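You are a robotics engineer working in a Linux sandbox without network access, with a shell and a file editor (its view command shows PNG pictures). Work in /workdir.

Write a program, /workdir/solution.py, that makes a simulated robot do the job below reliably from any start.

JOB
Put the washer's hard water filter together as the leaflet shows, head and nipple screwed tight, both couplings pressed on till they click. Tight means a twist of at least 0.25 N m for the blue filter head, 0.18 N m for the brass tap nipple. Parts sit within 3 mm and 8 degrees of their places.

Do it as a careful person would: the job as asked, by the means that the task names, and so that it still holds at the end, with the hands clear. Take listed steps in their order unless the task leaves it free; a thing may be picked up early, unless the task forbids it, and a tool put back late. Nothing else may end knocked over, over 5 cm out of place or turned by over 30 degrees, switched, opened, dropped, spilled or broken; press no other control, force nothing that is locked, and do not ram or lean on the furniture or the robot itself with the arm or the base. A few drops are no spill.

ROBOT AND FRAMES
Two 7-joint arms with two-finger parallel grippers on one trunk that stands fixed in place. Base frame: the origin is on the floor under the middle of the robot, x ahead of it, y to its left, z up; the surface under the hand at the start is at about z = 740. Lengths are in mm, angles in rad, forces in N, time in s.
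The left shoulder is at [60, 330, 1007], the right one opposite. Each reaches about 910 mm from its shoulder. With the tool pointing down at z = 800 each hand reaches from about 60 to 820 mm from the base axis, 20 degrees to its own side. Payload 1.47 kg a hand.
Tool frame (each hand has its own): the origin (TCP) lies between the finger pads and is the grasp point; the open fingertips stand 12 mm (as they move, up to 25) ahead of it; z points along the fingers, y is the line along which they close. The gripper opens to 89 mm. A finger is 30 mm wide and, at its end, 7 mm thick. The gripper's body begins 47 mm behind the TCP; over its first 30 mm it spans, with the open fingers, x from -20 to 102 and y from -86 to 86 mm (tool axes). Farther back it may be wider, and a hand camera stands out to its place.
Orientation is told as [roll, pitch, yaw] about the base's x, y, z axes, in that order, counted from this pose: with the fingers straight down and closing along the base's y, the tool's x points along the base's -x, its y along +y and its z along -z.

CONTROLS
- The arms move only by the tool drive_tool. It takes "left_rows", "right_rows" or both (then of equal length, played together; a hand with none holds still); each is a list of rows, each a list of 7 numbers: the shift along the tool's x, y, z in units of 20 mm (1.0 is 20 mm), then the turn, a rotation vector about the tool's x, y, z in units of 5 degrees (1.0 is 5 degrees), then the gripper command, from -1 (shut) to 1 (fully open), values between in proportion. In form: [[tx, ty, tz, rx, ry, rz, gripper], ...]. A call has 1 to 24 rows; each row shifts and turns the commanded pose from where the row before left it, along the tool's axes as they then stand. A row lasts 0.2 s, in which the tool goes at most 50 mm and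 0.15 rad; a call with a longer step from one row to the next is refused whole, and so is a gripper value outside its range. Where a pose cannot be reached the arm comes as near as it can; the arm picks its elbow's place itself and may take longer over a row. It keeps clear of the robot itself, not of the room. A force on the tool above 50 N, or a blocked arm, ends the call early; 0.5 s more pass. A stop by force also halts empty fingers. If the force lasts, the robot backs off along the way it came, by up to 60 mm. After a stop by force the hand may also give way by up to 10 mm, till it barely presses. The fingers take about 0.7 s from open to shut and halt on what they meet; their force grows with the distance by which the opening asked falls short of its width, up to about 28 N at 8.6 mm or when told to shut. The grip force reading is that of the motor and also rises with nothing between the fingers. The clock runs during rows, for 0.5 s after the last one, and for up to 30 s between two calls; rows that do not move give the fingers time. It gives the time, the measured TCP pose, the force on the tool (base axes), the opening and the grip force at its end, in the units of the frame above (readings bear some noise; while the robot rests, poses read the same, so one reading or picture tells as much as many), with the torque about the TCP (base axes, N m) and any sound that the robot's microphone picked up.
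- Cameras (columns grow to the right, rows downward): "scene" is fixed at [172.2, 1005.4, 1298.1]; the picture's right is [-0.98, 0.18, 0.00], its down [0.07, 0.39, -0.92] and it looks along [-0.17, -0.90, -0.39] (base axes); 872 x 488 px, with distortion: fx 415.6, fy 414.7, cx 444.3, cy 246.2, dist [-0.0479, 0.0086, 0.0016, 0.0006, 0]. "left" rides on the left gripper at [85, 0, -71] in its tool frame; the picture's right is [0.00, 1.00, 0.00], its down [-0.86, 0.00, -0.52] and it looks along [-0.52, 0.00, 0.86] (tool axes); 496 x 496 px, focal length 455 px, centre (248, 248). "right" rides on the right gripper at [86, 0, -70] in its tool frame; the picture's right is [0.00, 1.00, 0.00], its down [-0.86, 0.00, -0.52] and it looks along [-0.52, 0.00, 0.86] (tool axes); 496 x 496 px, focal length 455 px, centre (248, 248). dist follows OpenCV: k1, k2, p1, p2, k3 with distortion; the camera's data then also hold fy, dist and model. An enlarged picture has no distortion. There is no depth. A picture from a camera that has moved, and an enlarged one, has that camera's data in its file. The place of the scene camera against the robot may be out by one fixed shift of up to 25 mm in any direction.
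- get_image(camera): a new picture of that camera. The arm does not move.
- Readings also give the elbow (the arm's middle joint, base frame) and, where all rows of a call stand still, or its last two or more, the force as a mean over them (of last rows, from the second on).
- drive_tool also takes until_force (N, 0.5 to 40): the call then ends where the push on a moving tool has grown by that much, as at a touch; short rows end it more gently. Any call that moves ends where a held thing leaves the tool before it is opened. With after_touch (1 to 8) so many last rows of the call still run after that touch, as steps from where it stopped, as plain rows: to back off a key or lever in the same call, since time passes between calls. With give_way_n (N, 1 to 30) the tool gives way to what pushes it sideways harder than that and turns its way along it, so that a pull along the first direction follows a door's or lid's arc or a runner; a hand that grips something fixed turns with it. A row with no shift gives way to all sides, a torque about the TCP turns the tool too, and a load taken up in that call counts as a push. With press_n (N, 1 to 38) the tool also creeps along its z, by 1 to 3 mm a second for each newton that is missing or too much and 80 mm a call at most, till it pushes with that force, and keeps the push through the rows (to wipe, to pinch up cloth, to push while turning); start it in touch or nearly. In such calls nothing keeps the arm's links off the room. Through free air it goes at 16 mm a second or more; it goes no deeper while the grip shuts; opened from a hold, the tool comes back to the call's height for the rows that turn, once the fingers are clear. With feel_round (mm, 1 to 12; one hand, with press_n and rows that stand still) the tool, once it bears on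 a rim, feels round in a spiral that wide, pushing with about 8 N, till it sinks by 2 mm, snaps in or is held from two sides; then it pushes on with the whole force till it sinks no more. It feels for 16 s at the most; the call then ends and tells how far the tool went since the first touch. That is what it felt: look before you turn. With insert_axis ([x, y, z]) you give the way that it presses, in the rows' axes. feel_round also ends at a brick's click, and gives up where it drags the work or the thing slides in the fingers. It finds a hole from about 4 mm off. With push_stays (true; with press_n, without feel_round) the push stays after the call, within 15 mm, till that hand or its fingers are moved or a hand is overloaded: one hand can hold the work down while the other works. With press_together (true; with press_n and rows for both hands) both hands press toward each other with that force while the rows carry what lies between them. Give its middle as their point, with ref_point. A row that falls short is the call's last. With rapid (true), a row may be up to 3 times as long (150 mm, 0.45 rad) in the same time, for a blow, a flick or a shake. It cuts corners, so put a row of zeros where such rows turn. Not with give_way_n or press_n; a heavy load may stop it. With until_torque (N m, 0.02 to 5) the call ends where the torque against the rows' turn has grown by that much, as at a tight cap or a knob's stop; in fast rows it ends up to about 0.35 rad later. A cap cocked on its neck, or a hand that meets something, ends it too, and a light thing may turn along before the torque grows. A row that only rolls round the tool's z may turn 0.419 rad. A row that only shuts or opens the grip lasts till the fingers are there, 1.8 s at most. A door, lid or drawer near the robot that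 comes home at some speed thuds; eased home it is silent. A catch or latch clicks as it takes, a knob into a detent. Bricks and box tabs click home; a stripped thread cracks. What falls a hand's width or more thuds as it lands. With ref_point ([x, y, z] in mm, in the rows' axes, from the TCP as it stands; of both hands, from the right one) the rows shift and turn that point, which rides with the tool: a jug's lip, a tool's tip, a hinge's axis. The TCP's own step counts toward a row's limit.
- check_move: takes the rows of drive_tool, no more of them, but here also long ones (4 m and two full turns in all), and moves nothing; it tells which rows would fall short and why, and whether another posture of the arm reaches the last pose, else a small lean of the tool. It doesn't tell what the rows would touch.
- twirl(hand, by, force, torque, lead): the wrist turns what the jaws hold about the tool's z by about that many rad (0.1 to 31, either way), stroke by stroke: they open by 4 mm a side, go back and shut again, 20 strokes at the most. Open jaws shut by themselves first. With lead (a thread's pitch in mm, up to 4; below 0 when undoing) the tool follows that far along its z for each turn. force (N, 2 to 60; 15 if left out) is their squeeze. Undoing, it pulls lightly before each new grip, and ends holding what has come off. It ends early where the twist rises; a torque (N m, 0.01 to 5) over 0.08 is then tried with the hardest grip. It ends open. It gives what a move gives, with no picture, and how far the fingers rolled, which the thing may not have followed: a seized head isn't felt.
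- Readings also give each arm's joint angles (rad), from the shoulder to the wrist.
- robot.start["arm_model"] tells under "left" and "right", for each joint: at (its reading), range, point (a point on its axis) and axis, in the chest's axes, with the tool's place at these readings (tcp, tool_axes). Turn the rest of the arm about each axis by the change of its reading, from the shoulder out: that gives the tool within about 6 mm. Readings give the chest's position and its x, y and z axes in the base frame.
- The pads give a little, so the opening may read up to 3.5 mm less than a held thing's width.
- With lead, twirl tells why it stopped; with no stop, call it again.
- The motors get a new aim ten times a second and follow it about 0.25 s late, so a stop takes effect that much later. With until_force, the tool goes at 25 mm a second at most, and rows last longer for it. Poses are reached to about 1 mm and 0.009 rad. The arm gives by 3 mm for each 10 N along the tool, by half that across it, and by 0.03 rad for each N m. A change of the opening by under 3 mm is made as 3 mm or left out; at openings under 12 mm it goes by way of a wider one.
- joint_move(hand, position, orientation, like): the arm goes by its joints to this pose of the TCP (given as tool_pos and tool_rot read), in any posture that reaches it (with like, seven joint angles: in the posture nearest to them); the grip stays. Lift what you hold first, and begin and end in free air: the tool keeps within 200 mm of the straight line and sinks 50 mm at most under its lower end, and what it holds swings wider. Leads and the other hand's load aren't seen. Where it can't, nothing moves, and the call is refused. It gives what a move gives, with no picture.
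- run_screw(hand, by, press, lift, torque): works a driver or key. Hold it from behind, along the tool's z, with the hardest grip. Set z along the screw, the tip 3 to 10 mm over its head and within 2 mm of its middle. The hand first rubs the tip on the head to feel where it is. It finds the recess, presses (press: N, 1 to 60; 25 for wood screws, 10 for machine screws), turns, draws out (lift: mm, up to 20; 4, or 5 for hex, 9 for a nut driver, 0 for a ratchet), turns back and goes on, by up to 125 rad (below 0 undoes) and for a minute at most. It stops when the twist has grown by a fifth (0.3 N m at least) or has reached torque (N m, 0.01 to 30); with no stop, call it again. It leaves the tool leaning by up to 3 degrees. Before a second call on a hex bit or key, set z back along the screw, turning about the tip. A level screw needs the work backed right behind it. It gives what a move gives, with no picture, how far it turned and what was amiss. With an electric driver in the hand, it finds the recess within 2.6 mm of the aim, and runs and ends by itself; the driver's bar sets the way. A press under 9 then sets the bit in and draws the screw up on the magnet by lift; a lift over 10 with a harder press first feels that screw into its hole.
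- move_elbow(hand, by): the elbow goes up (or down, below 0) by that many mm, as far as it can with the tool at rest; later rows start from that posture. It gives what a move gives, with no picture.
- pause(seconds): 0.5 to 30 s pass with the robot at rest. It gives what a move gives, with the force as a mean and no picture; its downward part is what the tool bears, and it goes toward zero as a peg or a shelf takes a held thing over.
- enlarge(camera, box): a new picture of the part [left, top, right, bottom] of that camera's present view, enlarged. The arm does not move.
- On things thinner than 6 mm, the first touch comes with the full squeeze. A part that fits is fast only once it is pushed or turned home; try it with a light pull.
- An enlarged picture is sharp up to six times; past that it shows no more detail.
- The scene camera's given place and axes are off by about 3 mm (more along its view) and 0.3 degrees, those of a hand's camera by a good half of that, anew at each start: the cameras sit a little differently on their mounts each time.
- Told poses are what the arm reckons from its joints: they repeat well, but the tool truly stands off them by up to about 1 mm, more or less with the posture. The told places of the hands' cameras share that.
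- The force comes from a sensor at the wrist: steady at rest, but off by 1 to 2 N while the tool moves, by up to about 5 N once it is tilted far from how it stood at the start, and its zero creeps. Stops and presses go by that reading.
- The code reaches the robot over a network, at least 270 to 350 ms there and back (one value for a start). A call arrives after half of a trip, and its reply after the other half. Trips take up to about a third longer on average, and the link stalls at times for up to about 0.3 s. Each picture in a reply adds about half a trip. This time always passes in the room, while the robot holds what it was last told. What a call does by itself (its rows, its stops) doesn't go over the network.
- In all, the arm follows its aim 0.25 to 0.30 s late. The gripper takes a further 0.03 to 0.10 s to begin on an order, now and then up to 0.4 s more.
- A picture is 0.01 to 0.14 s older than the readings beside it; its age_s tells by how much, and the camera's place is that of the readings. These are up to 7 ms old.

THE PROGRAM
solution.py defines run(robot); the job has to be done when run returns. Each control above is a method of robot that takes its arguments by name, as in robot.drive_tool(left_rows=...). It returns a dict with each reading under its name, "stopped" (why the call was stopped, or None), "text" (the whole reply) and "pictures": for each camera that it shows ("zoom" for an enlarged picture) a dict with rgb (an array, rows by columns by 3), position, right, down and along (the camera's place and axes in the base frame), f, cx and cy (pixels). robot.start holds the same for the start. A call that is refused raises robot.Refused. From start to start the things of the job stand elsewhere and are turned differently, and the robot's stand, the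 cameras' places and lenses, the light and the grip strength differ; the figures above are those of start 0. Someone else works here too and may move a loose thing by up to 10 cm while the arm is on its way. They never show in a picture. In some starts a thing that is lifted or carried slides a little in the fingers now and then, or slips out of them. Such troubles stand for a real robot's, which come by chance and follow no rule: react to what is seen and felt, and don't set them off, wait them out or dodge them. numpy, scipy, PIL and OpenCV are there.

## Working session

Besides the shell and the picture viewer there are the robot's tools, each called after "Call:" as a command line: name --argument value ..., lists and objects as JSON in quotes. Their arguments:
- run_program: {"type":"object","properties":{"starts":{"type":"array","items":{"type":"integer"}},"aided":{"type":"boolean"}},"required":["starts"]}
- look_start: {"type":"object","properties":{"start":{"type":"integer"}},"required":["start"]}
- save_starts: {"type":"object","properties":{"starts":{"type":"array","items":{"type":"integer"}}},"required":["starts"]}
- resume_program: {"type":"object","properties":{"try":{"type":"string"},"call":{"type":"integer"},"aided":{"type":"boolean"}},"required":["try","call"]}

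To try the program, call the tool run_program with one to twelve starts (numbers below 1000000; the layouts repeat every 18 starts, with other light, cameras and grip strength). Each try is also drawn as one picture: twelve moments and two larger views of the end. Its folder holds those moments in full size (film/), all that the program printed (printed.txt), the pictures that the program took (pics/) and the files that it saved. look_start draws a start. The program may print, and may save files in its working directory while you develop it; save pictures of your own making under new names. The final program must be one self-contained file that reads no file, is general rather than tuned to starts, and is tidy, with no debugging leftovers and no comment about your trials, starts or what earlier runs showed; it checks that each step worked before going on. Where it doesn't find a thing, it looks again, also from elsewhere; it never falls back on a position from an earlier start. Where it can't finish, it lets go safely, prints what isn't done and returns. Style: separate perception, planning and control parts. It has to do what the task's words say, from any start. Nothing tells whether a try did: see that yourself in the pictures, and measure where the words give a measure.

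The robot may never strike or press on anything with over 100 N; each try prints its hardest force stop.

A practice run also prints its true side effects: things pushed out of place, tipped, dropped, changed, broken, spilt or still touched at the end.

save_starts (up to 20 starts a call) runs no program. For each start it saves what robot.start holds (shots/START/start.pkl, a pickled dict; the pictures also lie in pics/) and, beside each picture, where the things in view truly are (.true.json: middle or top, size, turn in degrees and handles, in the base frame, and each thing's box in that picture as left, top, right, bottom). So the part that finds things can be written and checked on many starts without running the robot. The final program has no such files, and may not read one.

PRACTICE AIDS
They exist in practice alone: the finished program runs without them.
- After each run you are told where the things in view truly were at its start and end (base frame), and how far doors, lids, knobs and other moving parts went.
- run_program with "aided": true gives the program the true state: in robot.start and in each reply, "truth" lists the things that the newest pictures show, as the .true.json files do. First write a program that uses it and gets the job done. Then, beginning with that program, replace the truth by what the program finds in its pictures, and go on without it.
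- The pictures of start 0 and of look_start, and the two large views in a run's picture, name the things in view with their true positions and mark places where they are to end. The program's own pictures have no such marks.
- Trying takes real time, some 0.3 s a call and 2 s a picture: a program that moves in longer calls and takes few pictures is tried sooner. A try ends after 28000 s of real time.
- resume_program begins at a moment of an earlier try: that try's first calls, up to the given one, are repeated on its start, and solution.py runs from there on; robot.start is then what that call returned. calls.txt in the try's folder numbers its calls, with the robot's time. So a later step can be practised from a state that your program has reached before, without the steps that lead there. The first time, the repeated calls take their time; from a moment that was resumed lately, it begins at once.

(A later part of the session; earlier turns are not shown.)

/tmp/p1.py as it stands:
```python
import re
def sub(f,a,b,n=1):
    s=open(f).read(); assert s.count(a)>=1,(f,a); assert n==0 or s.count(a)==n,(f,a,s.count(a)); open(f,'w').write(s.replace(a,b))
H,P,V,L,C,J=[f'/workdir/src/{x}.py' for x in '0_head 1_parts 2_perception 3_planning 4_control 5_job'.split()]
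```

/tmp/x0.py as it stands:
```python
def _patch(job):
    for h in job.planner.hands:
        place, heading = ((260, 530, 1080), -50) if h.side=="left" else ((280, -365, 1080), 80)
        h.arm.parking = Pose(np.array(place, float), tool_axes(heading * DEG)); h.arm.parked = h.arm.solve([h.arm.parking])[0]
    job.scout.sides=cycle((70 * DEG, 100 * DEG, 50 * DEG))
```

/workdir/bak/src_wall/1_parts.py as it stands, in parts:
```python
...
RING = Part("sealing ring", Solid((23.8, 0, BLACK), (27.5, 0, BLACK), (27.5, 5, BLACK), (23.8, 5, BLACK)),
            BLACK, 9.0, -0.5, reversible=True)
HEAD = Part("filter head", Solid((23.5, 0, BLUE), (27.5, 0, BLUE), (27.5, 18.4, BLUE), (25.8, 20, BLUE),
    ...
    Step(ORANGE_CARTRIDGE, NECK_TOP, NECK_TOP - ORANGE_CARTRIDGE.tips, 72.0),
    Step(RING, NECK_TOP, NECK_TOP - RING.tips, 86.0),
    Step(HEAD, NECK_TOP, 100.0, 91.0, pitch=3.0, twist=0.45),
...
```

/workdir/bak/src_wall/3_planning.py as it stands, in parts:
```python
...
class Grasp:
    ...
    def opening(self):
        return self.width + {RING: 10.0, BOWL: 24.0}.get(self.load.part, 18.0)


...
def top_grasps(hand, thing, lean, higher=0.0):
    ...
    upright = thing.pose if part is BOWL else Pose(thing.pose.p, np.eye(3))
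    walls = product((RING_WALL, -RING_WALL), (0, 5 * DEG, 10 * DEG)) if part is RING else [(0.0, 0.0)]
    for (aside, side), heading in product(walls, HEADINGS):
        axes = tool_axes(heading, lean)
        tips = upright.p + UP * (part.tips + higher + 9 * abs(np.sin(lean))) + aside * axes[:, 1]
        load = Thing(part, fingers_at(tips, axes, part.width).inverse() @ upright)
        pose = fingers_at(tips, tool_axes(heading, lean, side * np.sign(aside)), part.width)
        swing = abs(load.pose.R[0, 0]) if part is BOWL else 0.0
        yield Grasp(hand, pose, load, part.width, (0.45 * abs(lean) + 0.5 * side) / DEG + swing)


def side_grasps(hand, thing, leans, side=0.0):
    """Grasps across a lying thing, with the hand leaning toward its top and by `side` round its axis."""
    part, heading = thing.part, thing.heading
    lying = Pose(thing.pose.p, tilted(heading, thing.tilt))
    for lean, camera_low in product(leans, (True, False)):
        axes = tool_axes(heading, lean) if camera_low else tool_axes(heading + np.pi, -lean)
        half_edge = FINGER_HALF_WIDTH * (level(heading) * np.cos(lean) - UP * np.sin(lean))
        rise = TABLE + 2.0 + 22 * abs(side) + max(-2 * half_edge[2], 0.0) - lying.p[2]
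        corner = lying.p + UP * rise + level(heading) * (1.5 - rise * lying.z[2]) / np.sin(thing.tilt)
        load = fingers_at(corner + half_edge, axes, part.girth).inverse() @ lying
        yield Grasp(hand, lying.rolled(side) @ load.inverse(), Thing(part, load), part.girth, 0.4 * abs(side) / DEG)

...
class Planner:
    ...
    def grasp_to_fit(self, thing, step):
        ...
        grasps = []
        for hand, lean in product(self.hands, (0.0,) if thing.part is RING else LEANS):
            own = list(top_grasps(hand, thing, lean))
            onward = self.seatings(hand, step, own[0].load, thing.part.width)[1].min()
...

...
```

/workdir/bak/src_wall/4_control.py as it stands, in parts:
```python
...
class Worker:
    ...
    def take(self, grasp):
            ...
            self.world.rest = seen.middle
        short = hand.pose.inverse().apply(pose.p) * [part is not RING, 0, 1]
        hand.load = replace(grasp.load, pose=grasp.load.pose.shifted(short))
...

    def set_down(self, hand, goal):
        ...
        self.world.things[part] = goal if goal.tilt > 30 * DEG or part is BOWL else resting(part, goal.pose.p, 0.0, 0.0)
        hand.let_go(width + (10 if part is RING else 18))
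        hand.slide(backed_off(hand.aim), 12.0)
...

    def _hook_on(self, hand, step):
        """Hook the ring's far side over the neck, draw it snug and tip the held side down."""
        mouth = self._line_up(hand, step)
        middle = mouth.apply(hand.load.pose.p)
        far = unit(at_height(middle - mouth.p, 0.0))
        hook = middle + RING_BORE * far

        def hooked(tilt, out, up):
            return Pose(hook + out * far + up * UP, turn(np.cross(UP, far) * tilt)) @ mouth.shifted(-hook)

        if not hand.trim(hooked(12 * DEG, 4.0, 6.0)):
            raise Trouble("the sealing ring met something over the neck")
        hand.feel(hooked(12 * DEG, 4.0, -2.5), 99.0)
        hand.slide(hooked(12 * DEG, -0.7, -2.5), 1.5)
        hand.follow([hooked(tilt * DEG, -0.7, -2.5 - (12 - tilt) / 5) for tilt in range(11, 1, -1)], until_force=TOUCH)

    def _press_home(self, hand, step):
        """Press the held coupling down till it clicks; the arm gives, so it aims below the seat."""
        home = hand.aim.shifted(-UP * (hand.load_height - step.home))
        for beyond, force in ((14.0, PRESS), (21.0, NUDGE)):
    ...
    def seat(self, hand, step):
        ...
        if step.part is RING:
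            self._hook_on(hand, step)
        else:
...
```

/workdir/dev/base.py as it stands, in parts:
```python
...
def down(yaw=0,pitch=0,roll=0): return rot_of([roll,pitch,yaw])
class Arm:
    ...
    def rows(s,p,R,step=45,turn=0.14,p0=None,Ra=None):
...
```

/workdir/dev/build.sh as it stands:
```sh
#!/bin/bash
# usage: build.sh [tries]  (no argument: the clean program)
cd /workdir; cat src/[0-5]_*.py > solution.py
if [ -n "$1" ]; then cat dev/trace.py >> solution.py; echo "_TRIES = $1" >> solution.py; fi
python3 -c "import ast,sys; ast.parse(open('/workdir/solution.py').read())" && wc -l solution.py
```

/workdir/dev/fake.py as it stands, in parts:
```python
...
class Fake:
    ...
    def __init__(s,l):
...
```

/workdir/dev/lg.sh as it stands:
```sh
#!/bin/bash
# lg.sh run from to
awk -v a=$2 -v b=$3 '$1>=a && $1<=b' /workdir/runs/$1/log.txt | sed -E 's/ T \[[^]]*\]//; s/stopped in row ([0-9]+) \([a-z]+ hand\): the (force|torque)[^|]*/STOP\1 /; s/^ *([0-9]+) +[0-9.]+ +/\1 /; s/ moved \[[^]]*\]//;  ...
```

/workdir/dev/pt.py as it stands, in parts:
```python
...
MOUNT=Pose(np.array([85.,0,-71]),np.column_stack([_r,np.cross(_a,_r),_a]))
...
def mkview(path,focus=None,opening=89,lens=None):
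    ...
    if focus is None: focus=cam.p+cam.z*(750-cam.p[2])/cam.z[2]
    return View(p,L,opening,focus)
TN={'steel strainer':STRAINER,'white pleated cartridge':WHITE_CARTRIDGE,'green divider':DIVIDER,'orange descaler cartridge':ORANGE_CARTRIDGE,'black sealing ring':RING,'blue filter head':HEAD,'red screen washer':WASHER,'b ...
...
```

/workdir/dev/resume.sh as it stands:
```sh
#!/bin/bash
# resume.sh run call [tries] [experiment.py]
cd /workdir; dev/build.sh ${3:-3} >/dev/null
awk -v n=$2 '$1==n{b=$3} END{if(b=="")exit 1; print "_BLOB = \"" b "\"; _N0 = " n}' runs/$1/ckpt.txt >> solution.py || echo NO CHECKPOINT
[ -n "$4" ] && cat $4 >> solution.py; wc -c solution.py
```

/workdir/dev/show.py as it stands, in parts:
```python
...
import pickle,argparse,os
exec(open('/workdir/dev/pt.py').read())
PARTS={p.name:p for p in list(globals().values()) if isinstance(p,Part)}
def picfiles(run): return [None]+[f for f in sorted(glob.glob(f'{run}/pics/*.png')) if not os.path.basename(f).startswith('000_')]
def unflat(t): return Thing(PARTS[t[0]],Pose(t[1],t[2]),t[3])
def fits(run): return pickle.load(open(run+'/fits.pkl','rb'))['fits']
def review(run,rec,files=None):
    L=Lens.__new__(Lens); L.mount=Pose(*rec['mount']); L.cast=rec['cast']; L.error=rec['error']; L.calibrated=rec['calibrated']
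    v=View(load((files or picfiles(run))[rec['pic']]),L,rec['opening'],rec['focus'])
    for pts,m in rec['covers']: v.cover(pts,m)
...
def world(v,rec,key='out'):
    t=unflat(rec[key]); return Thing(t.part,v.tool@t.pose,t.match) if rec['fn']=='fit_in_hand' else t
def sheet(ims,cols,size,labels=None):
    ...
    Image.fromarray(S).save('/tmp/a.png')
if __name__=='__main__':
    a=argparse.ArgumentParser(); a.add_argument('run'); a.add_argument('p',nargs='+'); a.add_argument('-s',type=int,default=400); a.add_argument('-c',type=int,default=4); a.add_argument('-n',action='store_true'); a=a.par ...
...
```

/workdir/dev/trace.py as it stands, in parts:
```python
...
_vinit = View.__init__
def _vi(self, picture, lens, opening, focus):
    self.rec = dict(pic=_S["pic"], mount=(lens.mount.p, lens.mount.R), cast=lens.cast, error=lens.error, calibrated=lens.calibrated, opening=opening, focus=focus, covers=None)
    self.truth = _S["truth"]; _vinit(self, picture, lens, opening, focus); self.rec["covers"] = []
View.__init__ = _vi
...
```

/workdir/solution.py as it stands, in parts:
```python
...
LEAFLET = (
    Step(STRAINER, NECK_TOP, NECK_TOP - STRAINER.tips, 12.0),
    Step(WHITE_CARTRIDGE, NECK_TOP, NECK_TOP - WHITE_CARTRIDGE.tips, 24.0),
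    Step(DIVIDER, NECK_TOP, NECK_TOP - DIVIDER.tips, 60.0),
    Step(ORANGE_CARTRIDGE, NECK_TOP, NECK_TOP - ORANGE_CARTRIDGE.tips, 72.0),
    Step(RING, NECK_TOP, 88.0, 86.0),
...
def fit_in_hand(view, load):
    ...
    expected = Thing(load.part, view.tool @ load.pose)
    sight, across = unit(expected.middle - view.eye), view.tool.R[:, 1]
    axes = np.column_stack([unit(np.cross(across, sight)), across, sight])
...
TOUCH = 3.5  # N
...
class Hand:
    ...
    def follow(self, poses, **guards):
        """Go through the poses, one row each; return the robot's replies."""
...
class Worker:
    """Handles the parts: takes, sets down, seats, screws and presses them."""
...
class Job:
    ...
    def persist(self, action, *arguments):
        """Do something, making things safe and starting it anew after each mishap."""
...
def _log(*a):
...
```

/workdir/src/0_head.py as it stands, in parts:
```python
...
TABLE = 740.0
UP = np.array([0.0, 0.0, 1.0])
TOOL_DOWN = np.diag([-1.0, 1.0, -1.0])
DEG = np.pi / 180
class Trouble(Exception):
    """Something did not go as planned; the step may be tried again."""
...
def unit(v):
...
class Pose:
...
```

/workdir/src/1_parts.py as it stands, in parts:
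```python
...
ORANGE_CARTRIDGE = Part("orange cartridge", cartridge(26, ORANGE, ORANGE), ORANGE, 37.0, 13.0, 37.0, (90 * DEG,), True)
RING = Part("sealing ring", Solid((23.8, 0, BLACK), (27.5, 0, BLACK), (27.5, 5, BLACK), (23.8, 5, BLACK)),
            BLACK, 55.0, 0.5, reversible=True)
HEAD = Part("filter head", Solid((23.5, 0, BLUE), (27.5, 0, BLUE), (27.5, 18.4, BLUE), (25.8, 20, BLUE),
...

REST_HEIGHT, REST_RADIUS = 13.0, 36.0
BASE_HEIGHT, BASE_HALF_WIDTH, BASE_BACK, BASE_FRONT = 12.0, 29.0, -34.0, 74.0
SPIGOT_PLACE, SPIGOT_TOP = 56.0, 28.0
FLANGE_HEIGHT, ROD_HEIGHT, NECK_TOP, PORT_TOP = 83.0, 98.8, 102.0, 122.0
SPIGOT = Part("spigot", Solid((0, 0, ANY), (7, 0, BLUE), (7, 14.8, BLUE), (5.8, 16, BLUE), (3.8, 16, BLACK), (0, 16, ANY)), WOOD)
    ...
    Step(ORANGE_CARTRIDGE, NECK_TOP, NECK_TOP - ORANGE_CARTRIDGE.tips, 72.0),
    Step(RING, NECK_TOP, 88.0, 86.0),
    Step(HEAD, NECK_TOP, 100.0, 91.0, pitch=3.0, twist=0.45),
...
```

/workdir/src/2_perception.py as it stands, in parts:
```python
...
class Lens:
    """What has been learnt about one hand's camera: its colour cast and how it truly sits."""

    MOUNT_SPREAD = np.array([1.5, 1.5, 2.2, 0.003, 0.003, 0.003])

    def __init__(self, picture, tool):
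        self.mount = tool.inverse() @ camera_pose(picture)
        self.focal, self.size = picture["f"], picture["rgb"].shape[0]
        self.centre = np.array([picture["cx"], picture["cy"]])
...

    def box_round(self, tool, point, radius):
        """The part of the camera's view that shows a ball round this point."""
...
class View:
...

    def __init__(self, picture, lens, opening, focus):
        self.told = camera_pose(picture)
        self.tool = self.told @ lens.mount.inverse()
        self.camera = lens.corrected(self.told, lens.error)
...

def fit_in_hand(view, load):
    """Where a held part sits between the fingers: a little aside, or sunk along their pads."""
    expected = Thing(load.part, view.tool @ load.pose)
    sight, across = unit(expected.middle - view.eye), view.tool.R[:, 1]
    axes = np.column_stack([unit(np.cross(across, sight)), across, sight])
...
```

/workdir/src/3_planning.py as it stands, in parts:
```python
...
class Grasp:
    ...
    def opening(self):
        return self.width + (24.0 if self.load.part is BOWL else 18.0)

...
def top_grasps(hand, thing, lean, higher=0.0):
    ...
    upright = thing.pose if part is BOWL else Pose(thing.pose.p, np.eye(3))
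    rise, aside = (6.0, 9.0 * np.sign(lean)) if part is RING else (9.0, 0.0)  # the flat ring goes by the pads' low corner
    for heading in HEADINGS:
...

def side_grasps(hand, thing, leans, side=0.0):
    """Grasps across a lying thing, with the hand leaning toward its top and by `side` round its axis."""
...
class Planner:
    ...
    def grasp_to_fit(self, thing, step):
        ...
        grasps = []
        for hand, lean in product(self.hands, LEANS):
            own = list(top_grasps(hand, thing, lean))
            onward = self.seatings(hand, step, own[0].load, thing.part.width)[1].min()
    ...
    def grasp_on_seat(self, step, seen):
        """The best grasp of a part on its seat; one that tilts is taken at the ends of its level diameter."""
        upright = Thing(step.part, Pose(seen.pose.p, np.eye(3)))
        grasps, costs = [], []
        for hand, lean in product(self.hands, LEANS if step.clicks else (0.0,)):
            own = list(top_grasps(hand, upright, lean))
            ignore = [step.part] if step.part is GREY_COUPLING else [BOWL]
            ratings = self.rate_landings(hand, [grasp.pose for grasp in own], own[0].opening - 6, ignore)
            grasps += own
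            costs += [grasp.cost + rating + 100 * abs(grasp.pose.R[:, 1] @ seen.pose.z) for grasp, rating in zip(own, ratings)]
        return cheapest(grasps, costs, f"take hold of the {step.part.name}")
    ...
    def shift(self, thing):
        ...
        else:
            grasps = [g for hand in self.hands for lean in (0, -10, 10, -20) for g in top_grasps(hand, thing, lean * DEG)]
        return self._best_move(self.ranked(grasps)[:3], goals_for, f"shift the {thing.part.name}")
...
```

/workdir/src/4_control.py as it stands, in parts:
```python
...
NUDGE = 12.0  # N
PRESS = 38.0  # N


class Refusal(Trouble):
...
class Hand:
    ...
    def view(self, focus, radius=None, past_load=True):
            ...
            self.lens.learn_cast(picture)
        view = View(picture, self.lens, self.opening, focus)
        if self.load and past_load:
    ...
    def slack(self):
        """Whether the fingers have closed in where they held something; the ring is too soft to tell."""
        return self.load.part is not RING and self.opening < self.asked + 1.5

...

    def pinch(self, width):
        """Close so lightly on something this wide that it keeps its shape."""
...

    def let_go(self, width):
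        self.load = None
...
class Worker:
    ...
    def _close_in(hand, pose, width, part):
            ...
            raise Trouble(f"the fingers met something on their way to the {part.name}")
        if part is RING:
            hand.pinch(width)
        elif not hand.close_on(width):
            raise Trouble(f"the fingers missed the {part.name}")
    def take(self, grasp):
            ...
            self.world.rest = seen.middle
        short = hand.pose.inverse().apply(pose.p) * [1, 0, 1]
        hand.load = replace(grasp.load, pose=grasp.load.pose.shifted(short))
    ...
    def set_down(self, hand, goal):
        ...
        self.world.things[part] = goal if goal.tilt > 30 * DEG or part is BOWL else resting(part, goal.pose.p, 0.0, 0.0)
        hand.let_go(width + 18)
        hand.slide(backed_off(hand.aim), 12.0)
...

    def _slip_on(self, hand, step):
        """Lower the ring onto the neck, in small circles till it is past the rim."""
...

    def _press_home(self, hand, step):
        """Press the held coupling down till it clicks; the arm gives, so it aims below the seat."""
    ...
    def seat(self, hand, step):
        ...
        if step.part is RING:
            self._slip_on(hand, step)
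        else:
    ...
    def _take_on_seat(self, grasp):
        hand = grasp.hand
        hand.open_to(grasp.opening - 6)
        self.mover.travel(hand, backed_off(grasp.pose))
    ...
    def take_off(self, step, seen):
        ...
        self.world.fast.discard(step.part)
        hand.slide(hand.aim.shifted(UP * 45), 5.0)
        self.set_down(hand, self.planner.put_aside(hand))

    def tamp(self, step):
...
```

```bash
cd /workdir && cat > /tmp/p30.py <<'EOF'
exec(open('/tmp/p1.py').read())
sub(P,"BLACK, 55.0, 0.5, reversible=True)","BLACK, 9.0, -0.5, reversible=True)")
sub(P,"REST_HEIGHT, REST_RADIUS = 13.0, 36.0\n","REST_HEIGHT, REST_RADIUS = 13.0, 36.0\nRING_BORE = 23.8\nRING_WALL = 23.4  # from the ring's middle to the middle of a grip on its wall\n")
sub(P,"Step(RING, NECK_TOP, 88.0, 86.0),","Step(RING, NECK_TOP, NECK_TOP - RING.tips, 86.0),")
sub(V,'''def fit_in_hand(view, load):
    """Where a held part sits between the fingers: a little aside, or sunk along their pads."""
    expected = Thing(load.part, view.tool @ load.pose)
''','''def fit_droop(view, ring):
    """The pose in which a ring hangs from the fingers that hold its wall."""
    grip = view.tool.apply(UP * finger_reach(RING.width))
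    hangs = [Pose(grip, turn(view.tool.R[:, 0] * droop)) @ ring.pose.shifted(-grip) for droop in np.arange(-24, 25, 1.5) * DEG]
    return max(hangs, key=lambda pose: best_match(view, [Thing(RING, pose)], 1.5, 0.5, view.tool.R.T[:2]).match)


def fit_in_hand(view, load):
    """Where a held part sits between the fingers: a little aside, or sunk along their pads."""
    expected = Thing(load.part, view.tool @ load.pose)
    if load.part is RING:
        expected = Thing(RING, fit_droop(view, expected))
''')
sub(L,"return self.width + (24.0 if self.load.part is BOWL else 18.0)","return self.width + {RING: 10.0, BOWL: 24.0}.get(self.load.part, 18.0)")
s=open(L).read()
a=s.index("    rise, aside = (6.0"); b=s.index("def side_grasps")
s=s[:a]+'''    walls = product((RING_WALL, -RING_WALL), (0, 5 * DEG, 10 * DEG)) if part is RING else [(0.0, 0.0)]
    for (aside, side), heading in product(walls, HEADINGS):
        axes = tool_axes(heading, lean)
        tips = upright.p + UP * (part.tips + higher + 9 * abs(np.sin(lean))) + aside * axes[:, 1]
        load = Thing(part, fingers_at(tips, axes, part.width).inverse() @ upright)
        pose = fingers_at(tips, tool_axes(heading, lean, side * np.sign(aside)), part.width)
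        swing = abs(load.pose.R[0, 0]) if part is BOWL else 0.0
        yield Grasp(hand, pose, load, part.width, (0.45 * abs(lean) + 0.5 * side) / DEG + swing)


def rim_grasps(hand, ring):
    """Grasps of the wall of a ring that lies on the rim of the neck; the higher it is there, the better."""
    for heading, aside in product(HEADINGS, (RING_WALL, -RING_WALL)):
        axes = tool_axes(heading)
        outward = aside * axes[:, 1]
        tips = at_height(ring.pose.p + outward * np.cos(ring.tilt), TABLE + NECK_TOP + 0.8)
        pose = fingers_at(tips, axes, RING.width)
        yield Grasp(hand, pose, Thing(RING, pose.inverse() @ ring.pose), RING.width, 15 * outward @ ring.pose.z)


'''+s[b:]
open(L,'w').write(s)
sub(L,'''        for hand, lean in product(self.hands, LEANS):
            own = list(top_grasps(hand, thing, lean))''','''        for hand, lean in product(self.hands, (0.0,) if thing.part is RING else LEANS):
            own = list(top_grasps(hand, thing, lean))''')
sub(L,'''        """The best grasp of a part on its seat; one that tilts is taken at the ends of its level diameter."""
        upright = Thing(step.part, Pose(seen.pose.p, np.eye(3)))
''','''        """The best grasp of a part on its seat."""
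''')
sub(L,"own = list(top_grasps(hand, upright, lean))","own = list(rim_grasps(hand, seen) if step.part is RING else top_grasps(hand, seen, lean))")
sub(L,"own[0].opening - 6, ignore)","own[0].width + 12, ignore)")
sub(L,"costs += [grasp.cost + rating + 100 * abs(grasp.pose.R[:, 1] @ seen.pose.z) for grasp, rating in zip(own, ratings)]","costs += [grasp.cost + rating for grasp, rating in zip(own, ratings)]")
sub(L,"""            grasps = [g for hand in self.hands for lean in (0, -10, 10, -20) for g in top_grasps(hand, thing, lean * DEG)]""",
"""            leans = (0,) if thing.part is RING else (0, -10, 10, -20)
            grasps = [g for hand, lean in product(self.hands, leans) for g in top_grasps(hand, thing, lean * DEG)]""")
sub(C,"hand.open_to(grasp.opening - 6)","hand.open_to(grasp.width + 12)")
sub(C,'''        """Whether the fingers have closed in where they held something; the ring is too soft to tell."""
        return self.load.part is not RING and self.opening < self.asked + 1.5''','''        """Whether the fingers have closed in as far as they were asked to."""
        return self.opening < self.asked + 1.5''')
s=open(C).read()
a=s.index("    def pinch(self"); b=s.index("    def let_go")
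s=s[:a]+s[b:]
a=s.index("    def _slip_on"); b=s.index("    def _press_home")
s=s[:a]+'''    def _hook_on(self, hand, step):
        """Hook the ring's far side over the neck, draw it snug so that the held side is clear, and tip that down."""
        mouth = self._line_up(hand, step)
        middle = mouth.apply(hand.load.pose.p)
        far = unit(at_height(middle - mouth.apply(UP * finger_reach(RING.width)), 0.0))
        hook = middle + RING_BORE * far

        def hooked(tilt, out, up):
            return Pose(hook + out * far + up * UP, turn(np.cross(UP, far) * tilt * DEG)) @ mouth.shifted(-hook)

        if not hand.trim(hooked(12, 4.0, 6.0)):
            raise Trouble("the sealing ring met something over the neck")
        hand.feel(hooked(12, 4.0, -3.0), 99.0)
        hand.feel(hooked(12, 0.0, -3.0), 99.0)
        hand.feel(hooked(2, 0.0, -3.0), 99.0)
        hand.trim(hooked(2, -SNUG, -3.0))
        hand.feel(hand.aim.shifted(-5 * UP), 99.0, 2.0)

'''+s[b:]
open(C,'w').write(s)
sub(C,"PRESS = 38.0  # N\n","PRESS = 38.0  # N\nSNUG = 2.2\n")
sub(C,"self._slip_on(hand, step)","self._hook_on(hand, step)")
sub(C,'''        if part is RING:
            hand.pinch(width)
        elif not hand.close_on(width):''','''        if not hand.close_on(width):''')
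sub(C,"short = hand.pose.inverse().apply(pose.p) * [1, 0, 1]","short = hand.pose.inverse().apply(pose.p) * [part is not RING, 0, 1]")
sub(C,"hand.let_go(width + 18)","hand.let_go(width + (10 if part is RING else 18))")
sub(C,"""        hand.slide(hand.aim.shifted(UP * 45), 5.0)
""","""        hand.slide(hand.aim.shifted(UP * 45), 5.0)
        self.scout.sight_load(hand)
""")
EOF
python3 /tmp/p30.py && cat > /tmp/t1.py <<'EOF'
import sys; sys.argv=['x']
exec(open('/workdir/dev/show.py').read().split("if __name__")[0])
for run in sorted(glob.glob('/workdir/runs/02[24]_start*')):
    if not os.path.exists(run+'/fits.pkl'): continue
    F=picfiles(run)
    for r in fits(run):
        if r['fn']=='fit_in_hand' and r['thing'][0]=='sealing ring':
            v=review(run,r,F); t=unflat(r['thing']); t=replace(t,pose=t.pose.shifted([0,np.sign(t.pose.p[1])*.4,0]))
            t0=time.time(); o=fit_in_hand(v,t); w=Thing(RING,v.tool@o.pose); tr=r['truth']
            print(run[-11:],'m%.2f'%o.match,'old %.2f'%r['out'][3],'tilt %.1f'%(w.tilt/DEG),'true',tr and tr['tilt'],'err',tr and w.middle-tr['centre'],'shift',o.middle-t.middle,'%.2fs'%(time.time()-t0))
EOF
python3 /tmp/t1.py
```

```text
/022_start0 m0.55 old 0.56 tilt 3.1 true 2 err [ 1.24 -0.05  1.29] shift [-0.44 -0.08 -1.22] 0.16s
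/022_start1 m0.52 old 0.53 tilt 3.1 true 2 err [ 2.12 -0.78 -0.09] shift [-0.81  0.08 -1.23] 0.12s
/022_start5 m0.60 old 0.60 tilt 4.5 true 8 err [-0.01  1.32  1.17] shift [1.21 0.01 1.84] 0.10s
/022_start8 m0.59 old 0.62 tilt 0.2 true 0 err [-1.16 -1.5  -0.31] shift [1.33 0.   0.  ] 0.10s
024_start31 m0.53 old 0.53 tilt 0.1 true 1 err [-1.21  0.96 -0.9 ] shift [-1.22  0.   -0.  ] 0.10s
024_start32 m0.50 old 0.52 tilt 1.5 true 1 err [-1.28  2.74  0.23] shift [-0.3   0.06 -0.61] 0.09s
024_start33 m0.59 old 0.58 tilt 1.4 true 0 err [-0.66 -0.5  -0.3 ] shift [-0.32 -0.06  0.61] 0.10s
024_start34 m0.51 old 0.38 tilt 6.1 true 7 err [-0.48 -0.66  0.91] shift [-0.66  0.36 -2.43] 0.10s
024_start35 m0.56 old 0.53 tilt 0.3 true 1 err [ 0.91 -0.59  0.18] shift [-1.02  0.    0.  ] 0.10s
024_start36 m0.53 old 0.50 tilt 1.6 true 3 err [ 0.75  2.39 -0.1 ] shift [-1.54  0.07 -0.61] 0.10s
024_start37 m0.40 old 0.47 tilt 1.6 true 0 err [ 0.8   2.52 -0.6 ] shift [-0.25 -0.05  0.61] 0.10s
024_start38 m0.52 old 0.50 tilt 3.0 true 1 err [ 3.13 -1.1   2.87] shift [ 0.01  0.17 -3.4 ] 0.10s
```

```bash
cd /workdir && cat > /tmp/p31.py <<'EOF'
exec(open('/tmp/p1.py').read())
s=open(V).read()
a=s.index("def fit_droop"); b=s.index("    sight, across = unit(expected.middle")
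s=s[:a]+'''def fit_droop(view, load):
    """How a ring hangs from the fingers that hold its wall."""
    grip = UP * finger_reach(RING.width)
    droops = np.arange(-24, 25, 1.5) * DEG
    hangs = [Pose(grip, turn([droop, 0, 0])) @ load.pose.shifted(-grip) for droop in droops]
    matches = np.array([best_match(view, [Thing(RING, view.tool @ hang)], 1.5, 0.5, view.tool.R.T[:2]).match for hang in hangs])
    best = np.argmax(matches - 0.5 * np.minimum(np.abs(droops), 0.1))
    return Thing(RING, hangs[best], float(matches[best]))


def fit_in_hand(view, load):
    """Where a held part sits between the fingers: a little aside, or sunk along their pads."""
    if load.part is RING:
        return fit_droop(view, load)
    expected = Thing(load.part, view.tool @ load.pose)
'''+s[b:]
open(V,'w').write(s)
sub(C,'''        hand.feel(hooked(12, 0.0, -3.0), 99.0)
        hand.feel(hooked(2, 0.0, -3.0), 99.0)
        hand.trim(hooked(2, -SNUG, -3.0))
        hand.feel(hand.aim.shifted(-5 * UP), 99.0, 2.0)
''','''        hand.slide(hooked(12, -SNUG, -3.0), 1.5)
        hand.follow([hooked(tilt, -SNUG, -3.0 - (12 - tilt) / 7) for tilt in range(11, 1, -1)], until_force=TOUCH)
''')
sub(C,"SNUG = 2.2\n","SNUG = 3.6  # how far the ring is drawn past the middle of the neck: its play, and what the arm falls short by\n")
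EOF
python3 /tmp/p31.py; python3 /tmp/t1.py | cut -c1-80
cat /tmp/x0.py > /tmp/x3.py; cat >> /tmp/x3.py <<'EOF'
def _EXP(job):
    _patch(job)
    step=LEAFLET[4]; lu=Worker._line_up; offs=list(_OFFS)
    def line_up(self,hand,step):
        m=lu(self,hand,step); off=offs.pop(0) if offs else [0,0]; _log("OFFSET",off)
        return m.shifted(m.R[:,:2]@np.array(off,float))
    Worker._line_up=line_up
    job.persist(job.fit,step)
EOF
dev/resume.sh 024_start32 141 4 /tmp/x3.py; echo '_OFFS=[[0,0]]' >> solution.py
```

```text
/022_start0 m0.56 old 0.56 tilt 0.2 true 2 err [ 1.04 -0.45  0.06] shift [0. 0. 
/022_start1 m0.52 old 0.53 tilt 0.3 true 2 err [ 2.89 -0.48 -1.31] shift [0. 0. 
/022_start5 m0.62 old 0.60 tilt 4.5 true 8 err [0.59 0.27 1.17] shift [0.   0.01
/022_start8 m0.62 old 0.62 tilt 0.2 true 0 err [-2.45 -1.14 -0.31] shift [0. 0. 
024_start31 m0.52 old 0.53 tilt 0.1 true 1 err [ 0.01  0.96 -0.9 ] shift [0. 0. 
024_start32 m0.54 old 0.52 tilt 0.2 true 1 err [-0.98  2.79 -0.39] shift [0. 0. 
024_start33 m0.60 old 0.58 tilt 0.1 true 0 err [-0.99 -0.52  0.31] shift [0. 0. 
024_start34 m0.48 old 0.38 tilt 3.1 true 7 err [-0.69 -0.01 -0.31] shift [ 0.   
024_start35 m0.55 old 0.53 tilt 0.3 true 1 err [ 1.93 -0.58  0.18] shift [0. 0. 
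024_start36 m0.53 old 0.50 tilt 0.2 true 3 err [ 1.89  1.36 -0.71] shift [0. 0. 
024_start37 m0.52 old 0.47 tilt 1.6 true 0 err [ 1.04  2.58 -0.6 ] shift [ 0.   
024_start38 m0.46 old 0.50 tilt 1.5 true 1 err [ 3.13 -1.    0.08] shift [ 0.   
116645 solution.py
```

Call:
resume_program --try "024_start32" --call 141 --aided true

```text
start 32: the program ran to its end; ended at 310 s after 20 calls; force stops 0; side effects: none; picture: runs/028_start32/film.png
truly, at the start (base frame, mm): clear filter bowl middle [363.0, -96.0, 791.0], turned -15.0 degrees; steel strainer middle [439.0, -242.0, 746.0], turned -74.0 degrees; white pleated cartridge middle [355.0, -5.0, 758.0], turned 7.0 degrees; green divider middle [508.0, -163.0, 746.0], turned -20.0 degrees; orange descaler cartridge middle [482.0, -54.0, 753.0], turned -169.0 degrees; black sealing ring middle [630.0, 86.0, 755.0], turned -117.0 degrees; red screen washer middle [582.0, -204.0, 747.0], turned -148.0 degrees; blue filter head middle [627.0, -280.0, 755.0], turned -86.0 degrees; brass tap nipple middle [608.0, -106.0, 754.0], turned -15.0 degrees; yellow hose coupling middle [335.0, -396.0, 752.0], turned -118.0 degrees; grey hose coupling middle [370.0, -199.0, 752.0], turned 150.0 degrees; wooden ring rest middle [630.0, 86.0, 746.0], turned -117.0 degrees
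truly, at the end (base frame, mm): clear filter bowl middle [447.0, 99.0, 791.0], turned 73.0 degrees; steel strainer middle [442.0, 80.0, 758.0], turned -75.0 degrees; white pleated cartridge middle [442.0, 79.0, 782.0], turned 2.0 degrees; green divider middle [442.0, 79.0, 806.0], turned -13.0 degrees; orange descaler cartridge middle [442.0, 79.0, 825.0], turned -172.0 degrees; black sealing ring middle [442.0, 79.0, 828.0], turned -114.0 degrees; red screen washer middle [582.0, -204.0, 747.0], turned -148.0 degrees; blue filter head middle [627.0, -280.0, 755.0], turned -86.0 degrees; brass tap nipple middle [608.0, -106.0, 754.0], turned -15.0 degrees; yellow hose coupling middle [335.0, -396.0, 752.0], turned -118.0 degrees; grey hose coupling middle [370.0, -199.0, 752.0], turned 150.0 degrees; wooden ring rest middle [630.0, 88.0, 746.0], turned -117.0 degrees; white guide roller middle [590.0, 420.0, 748.0], turned -90.0 degrees; white guide roller middle [590.0, 470.0, 748.0], turned -90.0 degrees; black spacer middle [645.0, 465.0, 749.0], turned -90.0 degrees; white guide roller middle [590.0, 520.0, 748.0], turned -90.0 degrees
```

```bash
cd /workdir && W=140 dev/lg.sh 028_start32 148 220
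```

```text
148 L rows3 g5 [628.8, 63.6, 805.5] h-0 l0 F [0.4, -0.1, -0.1] o 8.3 
148 SEAT left sealing ring
149 L joint [441.6, 58.1, 928.8] h-0 l0 dq0.06 F [0.4, -0.1, 0.2] o 8.3 
150 fit_landmark p2 rod m0.86 at [441.3 81.6 840.3] tilt 0.0 h75 err [-1.5 0.9 0. ] true tilt 0 yaw 75.0
151 fit_in_hand p3 sealing ring m0.55 at [439.9 84.1 906.3] tilt 0.3 h-0 err [-1.1 3.1 0.3] true tilt 0
151 OFFSET [0, 0]
152 L rows5 g5 f6 [441.5, 68.6, 882.7] h-0 l12 F [0.3, -0.3, 0.3] o 8.3 
153 L rows7 g5 f3.5 [441.2, 68.5, 873.1] h-0 l12 F [0.4, -0.3, 0.3] o 8.3 
154 L rows6 g5 [441.7, 61.3, 873.0] h-0 l12 F [0.6, 0.7, 1.0] o 8.3 
155 L rows10 g5 f3.5 [441.1, 57.4, 867.6] h-0 l4 F [0.2, -0.3, 0.7] o 8.3 stopped in row 9 (
156 L rows1 g20 [441.1, 57.4, 867.6] h-0 l4 F [0.2, 0.0, 0.3] o 20.8 
157 L rows7 g20 [441.1, 62.6, 941.8] h-0 l4 F [0.2, 0.0, 0.0] o 20.8 
157 INSPECT sealing ring
158 L rows1 g89 [441.3, 62.9, 942.0] h-0 l4 F [0.2, 0.0, 0.1] o 88.3 
159 L joint [394.9, 177.1, 933.3] h115 l24 dq0.04 F [0.2, -0.2, 0.3] o 88.3 
160 recheck p4 filter bowl m0.61 at [441. 81.1 791. ] tilt 0.0 h75 err [-0.1 1.3 0. ] true tilt 0 yaw 73.0
161 fit_height p5 sealing ring m0.49 at [440.8 80.8 829.1] tilt 0.1 h75 err [-1.2 1.8 1.1] true tilt 0
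161 fit_caught p5 sealing ring m0.40 at [440.7 82.7 836.8] tilt 17.8 h150 err [-1.3 3.7 8.8] true tilt 0
161 END 4 cpu 2
```

```bash
cd /workdir && cat > /tmp/t2.py <<'EOF'
import sys; sys.argv=['x']
exec(open('/workdir/dev/show.py').read().split("if __name__")[0])
run='/workdir/runs/024_start32'
F=picfiles(run)
for r in fits(run):
    if r['pic'] in (53,54,60,61):
        v=review(run,r,F); print(r['pic'],r['fn'],v.tool.p,Rotation.from_matrix(v.tool.R@TOOL_DOWN).as_euler('xyz')/DEG,r['thing'][1],r['out'][1])
print(open(F[54].replace('.png','.json')).read())
EOF
python3 /tmp/t2.py; grep -n "" runs/024_start32/calls.txt | sed -n 149,153p | cut -c1-300
```

```text
53 fit_landmark [439.93  61.41 929.48] [  0.03  -0.17 179.99] [441.67  81.7  838.8 ] [441.58  81.65 838.8 ]
54 fit_in_hand [440.1   61.4  929.42] [  0.02  -0.2  180.  ] [  0.  -23.   25.3] [ -0.86 -22.65  24.94]
60 fit_landmark [434.67  89.54 930.47] [ -0.01   0.02 -28.74] [434.8   89.66 838.8 ] [434.74  87.98 838.8 ]
61 fit_in_hand [434.97  89.12 930.28] [ -0.02   0.02 -28.75] [ 0.57 -0.   26.  ] [ 1.15  0.   25.96]
{"position": [526.1, 59.8, 999.5], "right": [0.0001, -1.0, -0.0016], "down": [-0.8548, -0.0009, 0.519], "along": [-0.519, 0.0013, -0.8548], "f": 648.0, "cx": 352.9, "cy": 143.1, "age_s": 0.03}
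149:149 290.0 s joint_move
150:150 290.4 s enlarge
151:151 290.9 s enlarge
152:152 294.1 s drive_tool
153:153 296.4 s drive_tool
```

```bash
cd /workdir && cat > /tmp/t3.py <<'EOF'
import sys,re; sys.argv=['x']
exec(open('/workdir/dev/show.py').read().split("if __name__")[0])
for run in sorted(glob.glob('/workdir/runs/024_start*')):
    F=picfiles(run); last=None; rows={'L':[],'R':[]}; seen=set(); pos={}
    for l in open(run+'/log.txt'):
        m=re.match(r'\s*\d+\s+[\d.]+\s+([LR]) \S+.*?\[(.*?)\] h',l)
        if m: pos[m[1]]=np.array(eval('['+m[2]+']'))
        m=re.search(r' p(\d+) ',l)
        if m and m[1] not in seen and 'ribs' not in l:
            seen.add(m[1]); d=json.load(open(F[int(m[1])].replace('.png','.json'))); cam=camera_pose(d); T=cam@MOUNT.inverse()
            s=min(pos,key=lambda k:np.linalg.norm(pos[k]-T.p))
            if np.linalg.norm(pos[s]-T.p)<8: rows[s].append((T.R,cam.p-pos[s]))
    for s,r in rows.items():
        A=np.vstack([np.hstack([R,np.eye(3)[:,:2]]) for R,_ in r]); b=np.concatenate([d for _,d in r])
        x=np.linalg.lstsq(A,b,rcond=None)[0]; x0=np.linalg.lstsq(A[:,:3],b,rcond=None)[0]
        print(run[-2:],s,len(r),'mount',x[:3],'base',x[3:],'rms %.2f'%np.std(A@x-b),' | without base',x0,'rms %.2f'%np.std(A[:,:3]@x0-b))
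EOF
python3 /tmp/t3.py
```

```text
31 L 52 mount [ 85.4   -0.09 -70.28] base [0.43 0.95] rms 0.31  | without base [ 85.74   0.22 -70.45] rms 0.52
31 R 56 mount [ 85.21   0.02 -70.28] base [-0.16  0.17] rms 0.25  | without base [ 85.19  -0.02 -70.28] rms 0.28
32 L 50 mount [ 85.12   0.   -70.06] base [-0.87  1.4 ] rms 0.24  | without base [ 85.16   0.05 -70.22] rms 0.97
32 R 40 mount [ 85.2    0.03 -70.12] base [-0.36 -0.25] rms 0.27  | without base [ 85.26  -0.22 -70.1 ] rms 0.31
33 L 52 mount [ 85.01  -0.09 -70.08] base [-0.85 -1.06] rms 0.36  | without base [ 84.89  -0.22 -69.98] rms 0.60
33 R 61 mount [ 85.17  -0.12 -70.15] base [ 0.3 -0.5] rms 0.32  | without base [ 85.17  -0.06 -70.16] rms 0.45
34 L 47 mount [ 85.05  -0.02 -70.18] base [-0.86  1.14] rms 0.24  | without base [ 85.59  -0.06 -70.27] rms 0.80
34 R 55 mount [ 85.18  -0.02 -70.18] base [-0.16 -0.31] rms 0.27  | without base [ 85.11  -0.06 -70.18] rms 0.29
35 L 32 mount [ 85.24  -0.01 -70.11] base [ 1.33 -0.49] rms 0.33  | without base [ 84.51  -0.07 -70.01] rms 0.75
35 R 69 mount [ 85.19  -0.01 -70.16] base [0.08 0.34] rms 0.31  | without base [ 85.25   0.   -70.17] rms 0.35
36 L 32 mount [ 85.14   0.02 -70.19] base [1.   0.99] rms 0.31  | without base [ 85.27   0.03 -70.27] rms 0.59
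36 R 34 mount [ 85.07   0.01 -70.02] base [-0.11  0.17] rms 0.30  | without base [ 85.13   0.01 -70.02] rms 0.32
37 L 48 mount [ 85.23   0.13 -70.1 ] base [0.77 1.17] rms 0.26  | without base [ 84.87   0.44 -70.12] rms 0.59
37 R 59 mount [ 85.15   0.03 -70.24] base [-0.15  0.12] rms 0.30  | without base [ 85.19  -0.04 -70.25] rms 0.31
38 L 114 mount [ 85.23   0.09 -70.23] base [ 1.22 -0.31] rms 0.26  | without base [ 85.2    0.8  -70.17] rms 0.62
38 R 43 mount [ 85.11  -0.04 -70.21] base [0.15 0.26] rms 0.28  | without base [ 85.15  -0.14 -70.21] rms 0.30
```

```bash
cd /workdir && grep -h CALIBRATED runs/024_*/log.txt | cut -c13-; cat > /tmp/p32.py <<'EOF'
exec(open('/tmp/p1.py').read())
sub(V,'''    """What has been learnt about one hand's camera: its colour cast and how it truly sits."""

''','''    """What has been learnt about one hand's camera: its colour cast and how it truly sits."""

    PLACE = np.array([85.15, 0.0, -70.15])  # in the tool frame
''')
sub(V,'''        self.mount = tool.inverse() @ camera_pose(picture)
''','''        self.mount = Pose(self.PLACE, tool.R.T @ camera_pose(picture).R)
        self.offsets = []  # of the camera's told places from where the tool's readings put it
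''')
sub(V,'''    def box_round(self''','''    def pose_in(self, picture, tool):
        """The camera's pose for this picture, brought into line with the tool's readings."""
        told = camera_pose(picture)
        self.offsets.append(told.p - tool.apply(self.PLACE))
        return told.shifted(-np.median(self.offsets, axis=0))

    def box_round(self''')
sub(V,'''    def __init__(self, picture, lens, opening, focus):
        self.told = camera_pose(picture)
''','''    def __init__(self, picture, lens, tool, opening, focus):
        self.told = lens.pose_in(picture, tool)
''')
sub(C,"view = View(picture, self.lens, self.opening, focus)","view = View(picture, self.lens, self.pose, self.opening, focus)")
T='/workdir/dev/trace.py'
sub(T,"def _vi(self, picture, lens, opening, focus):","def _vi(self, picture, lens, tool, opening, focus):")
sub(T,'''_vinit(self, picture, lens, opening, focus); self.rec["covers"] = []''','''_vinit(self, picture, lens, tool, opening, focus); self.rec["covers"] = []; self.rec["shift"] = camera_pose(picture).p - self.told.p; self.rec["resid"] = (lens.offsets[-1], turn_between(tool.R, self.tool.R), tool.R)''')
S='/workdir/dev/show.py'
sub(S,"v=View(load((files or picfiles(run))[rec['pic']]),L,rec['opening'],rec['focus'])","L.pose_in=lambda p,t: camera_pose(p).shifted(-rec.get('shift',np.zeros(3)))\n    v=View(load((files or picfiles(run))[rec['pic']]),L,None,rec['opening'],rec['focus'])")
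sub('/workdir/dev/pt.py',"return View(p,L,opening,focus)","return View(p,L,cam@MOUNT.inverse(),opening,focus)")
EOF
python3 /tmp/p32.py; grep -n "View\|Lens\|lens" dev/fake.py | head
```

```text
CALIBRATED 0.12 [ 0.2  0.7 -0.9] [ 0.1 -0.7 -0.5]
CALIBRATED 0.04 [1.3 0.1 2.6] [-1.7  0.8  0. ]
CALIBRATED 0.10 [-0.5  0.6 -1.9] [0.7 0.2 0.4]
CALIBRATED 0.12 [-0.9  0.2  0.6] [-0.4 -0.2  0.2]
CALIBRATED 0.04 [ 0.5  0.8 -1.7] [ 0.6 -0.4 -0.4]
CALIBRATED 0.06 [1.8 0.7 2.8] [-2.3  3.2  1.2]
CALIBRATED 0.06 [-1.7 -0.1 -2.9] [ 1.9 -1.   0.1]
CALIBRATED 0.20 [ 0.3 -0.4 -1.5] [1.7 2.  1.1]
CALIBRATED 0.12 [ 0.7  1.7 -0.7] [-0.5  0.7  0.2]
CALIBRATED 0.04 [ 0.2  1.7 -1.4] [-0.3  0.9  0.5]
CALIBRATED 0.20 [-2.   0.6  2.2] [-1.8  2.2  2. ]
CALIBRATED 0.07 [-0.  -0.1  1.8] [-1.   1.8  1.1]
CALIBRATED 0.12 [-0.4 -1.6 -3.6] [3.2 1.3 1. ]
CALIBRATED 0.09 [ 0.3  1.7 -1.2] [-0.3  1.2  0.6]
CALIBRATED 0.06 [ 0.6  0.6 -3.5] [ 1.9 -0.7 -0.6]
CALIBRATED 0.10 [-1.2  1.8 -2.2] [ 0.2 -2.8 -1.2]
57:    Lens.calibrate=lambda s,x:setattr(s,'calibrated',True)
```

```bash
cd /workdir && timeout 560 python3 dev/fake.py "range(0,18,2)" 2>&1 | tail -14 | cut -c1-200; dev/build.sh 6
```

```text
0 OK  15s jm84 st[500.  40.]75 bowl:r0/5 stee:l0/0 whit:r0/4 gree:l6/6 oran:r0/2 seal:l0/0 head:r0/0 scre:r0/1 tap:r35/4 tap:r0/2 yell:r30/4 yell:r0/3 grey:r45/16 grey:r12/14 
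2 OK  13s jm77 st[440. 120.]75 bowl:r0/5 stee:r0/1 whit:r0/1 gree:r0/1 oran:l0/0 seal:l0/0 head:r0/0 scre:l0/0 tap:l45/5 tap:l0/0 yell:r35/4 yell:r0/2 grey:r50/5 grey:l12/13 
4 OK  15s jm82 st[540.  60.]75 bowl:r0/7 stee:r0/0 whit:r0/2 gree:r0/0 oran:r0/2 seal:r0/0 head:r0/3 scre:r0/0 tap:r20/5 tap:r45/3 tap:r0/0 yell:l0/3 yell:l30/4 yell:l0/0 grey:r50/5 grey:l18/18 
6 OK  15s jm85 st[480.  40.]75 bowl:r0/5 stee:l0/1 whit:r0/0 gree:l0/1 oran:l0/0 seal:l0/3 head:r0/0 scre:l0/1 tap:r30/2 tap:r0/1 yell:r0/3 yell:r30/3 yell:r0/0 grey:r50/12 grey:r12/13 
8 OK  14s jm89 st[ 500. -120.]75 bowl:l0/5 stee:l0/0 whit:r0/0 gree:r0/2 oran:r0/0 seal:l0/0 head:r0/0 scre:r0/2 tap:r20/5 tap:r30/3 tap:r0/0 yell:r10/2 yell:r30/5 yell:r0/0 grey:r55/8 grey:r12/11 
10 OK  15s jm93 st[ 440. -140.]75 bowl:l0/9 stee:r0/0 whit:l0/1 gree:l0/2 oran:l0/0 seal:l0/0 head:r0/0 scre:r0/0 tap:r20/5 tap:r30/2 tap:r0/0 yell:r30/5 yell:r0/0 grey:r21/13 grey:r30/4 grey:r12/11 
12 OK  15s jm83 st[440. 140.]75 bowl:r0/6 stee:l0/0 whit:r0/0 gree:l0/1 oran:r0/1 seal:l0/0 head:r0/3 scre:r6/5 tap:r30/3 tap:r0/1 yell:r30/4 yell:r0/1 grey:r50/5 grey:l12/13 
14 OK  14s jm81 st[440.  80.]75 bowl:l0/4 stee:r0/4 whit:l0/2 gree:l0/1 oran:l0/0 seal:l0/0 head:r0/1 scre:r0/1 tap:l30/3 tap:l0/0 yell:r40/8 yell:r0/2 grey:l55/6 grey:l12/13 
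16 OK  14s jm82 st[340. 180.]75 bowl:r0/8 stee:l0/2 whit:r0/1 gree:l0/3 oran:l0/1 seal:r0/0 head:l0/2 scre:r12/6 tap:r55/6 tap:l0/0 yell:r30/4 yell:r0/3 grey:r50/5 grey:l18/14 
2235 solution.py
```

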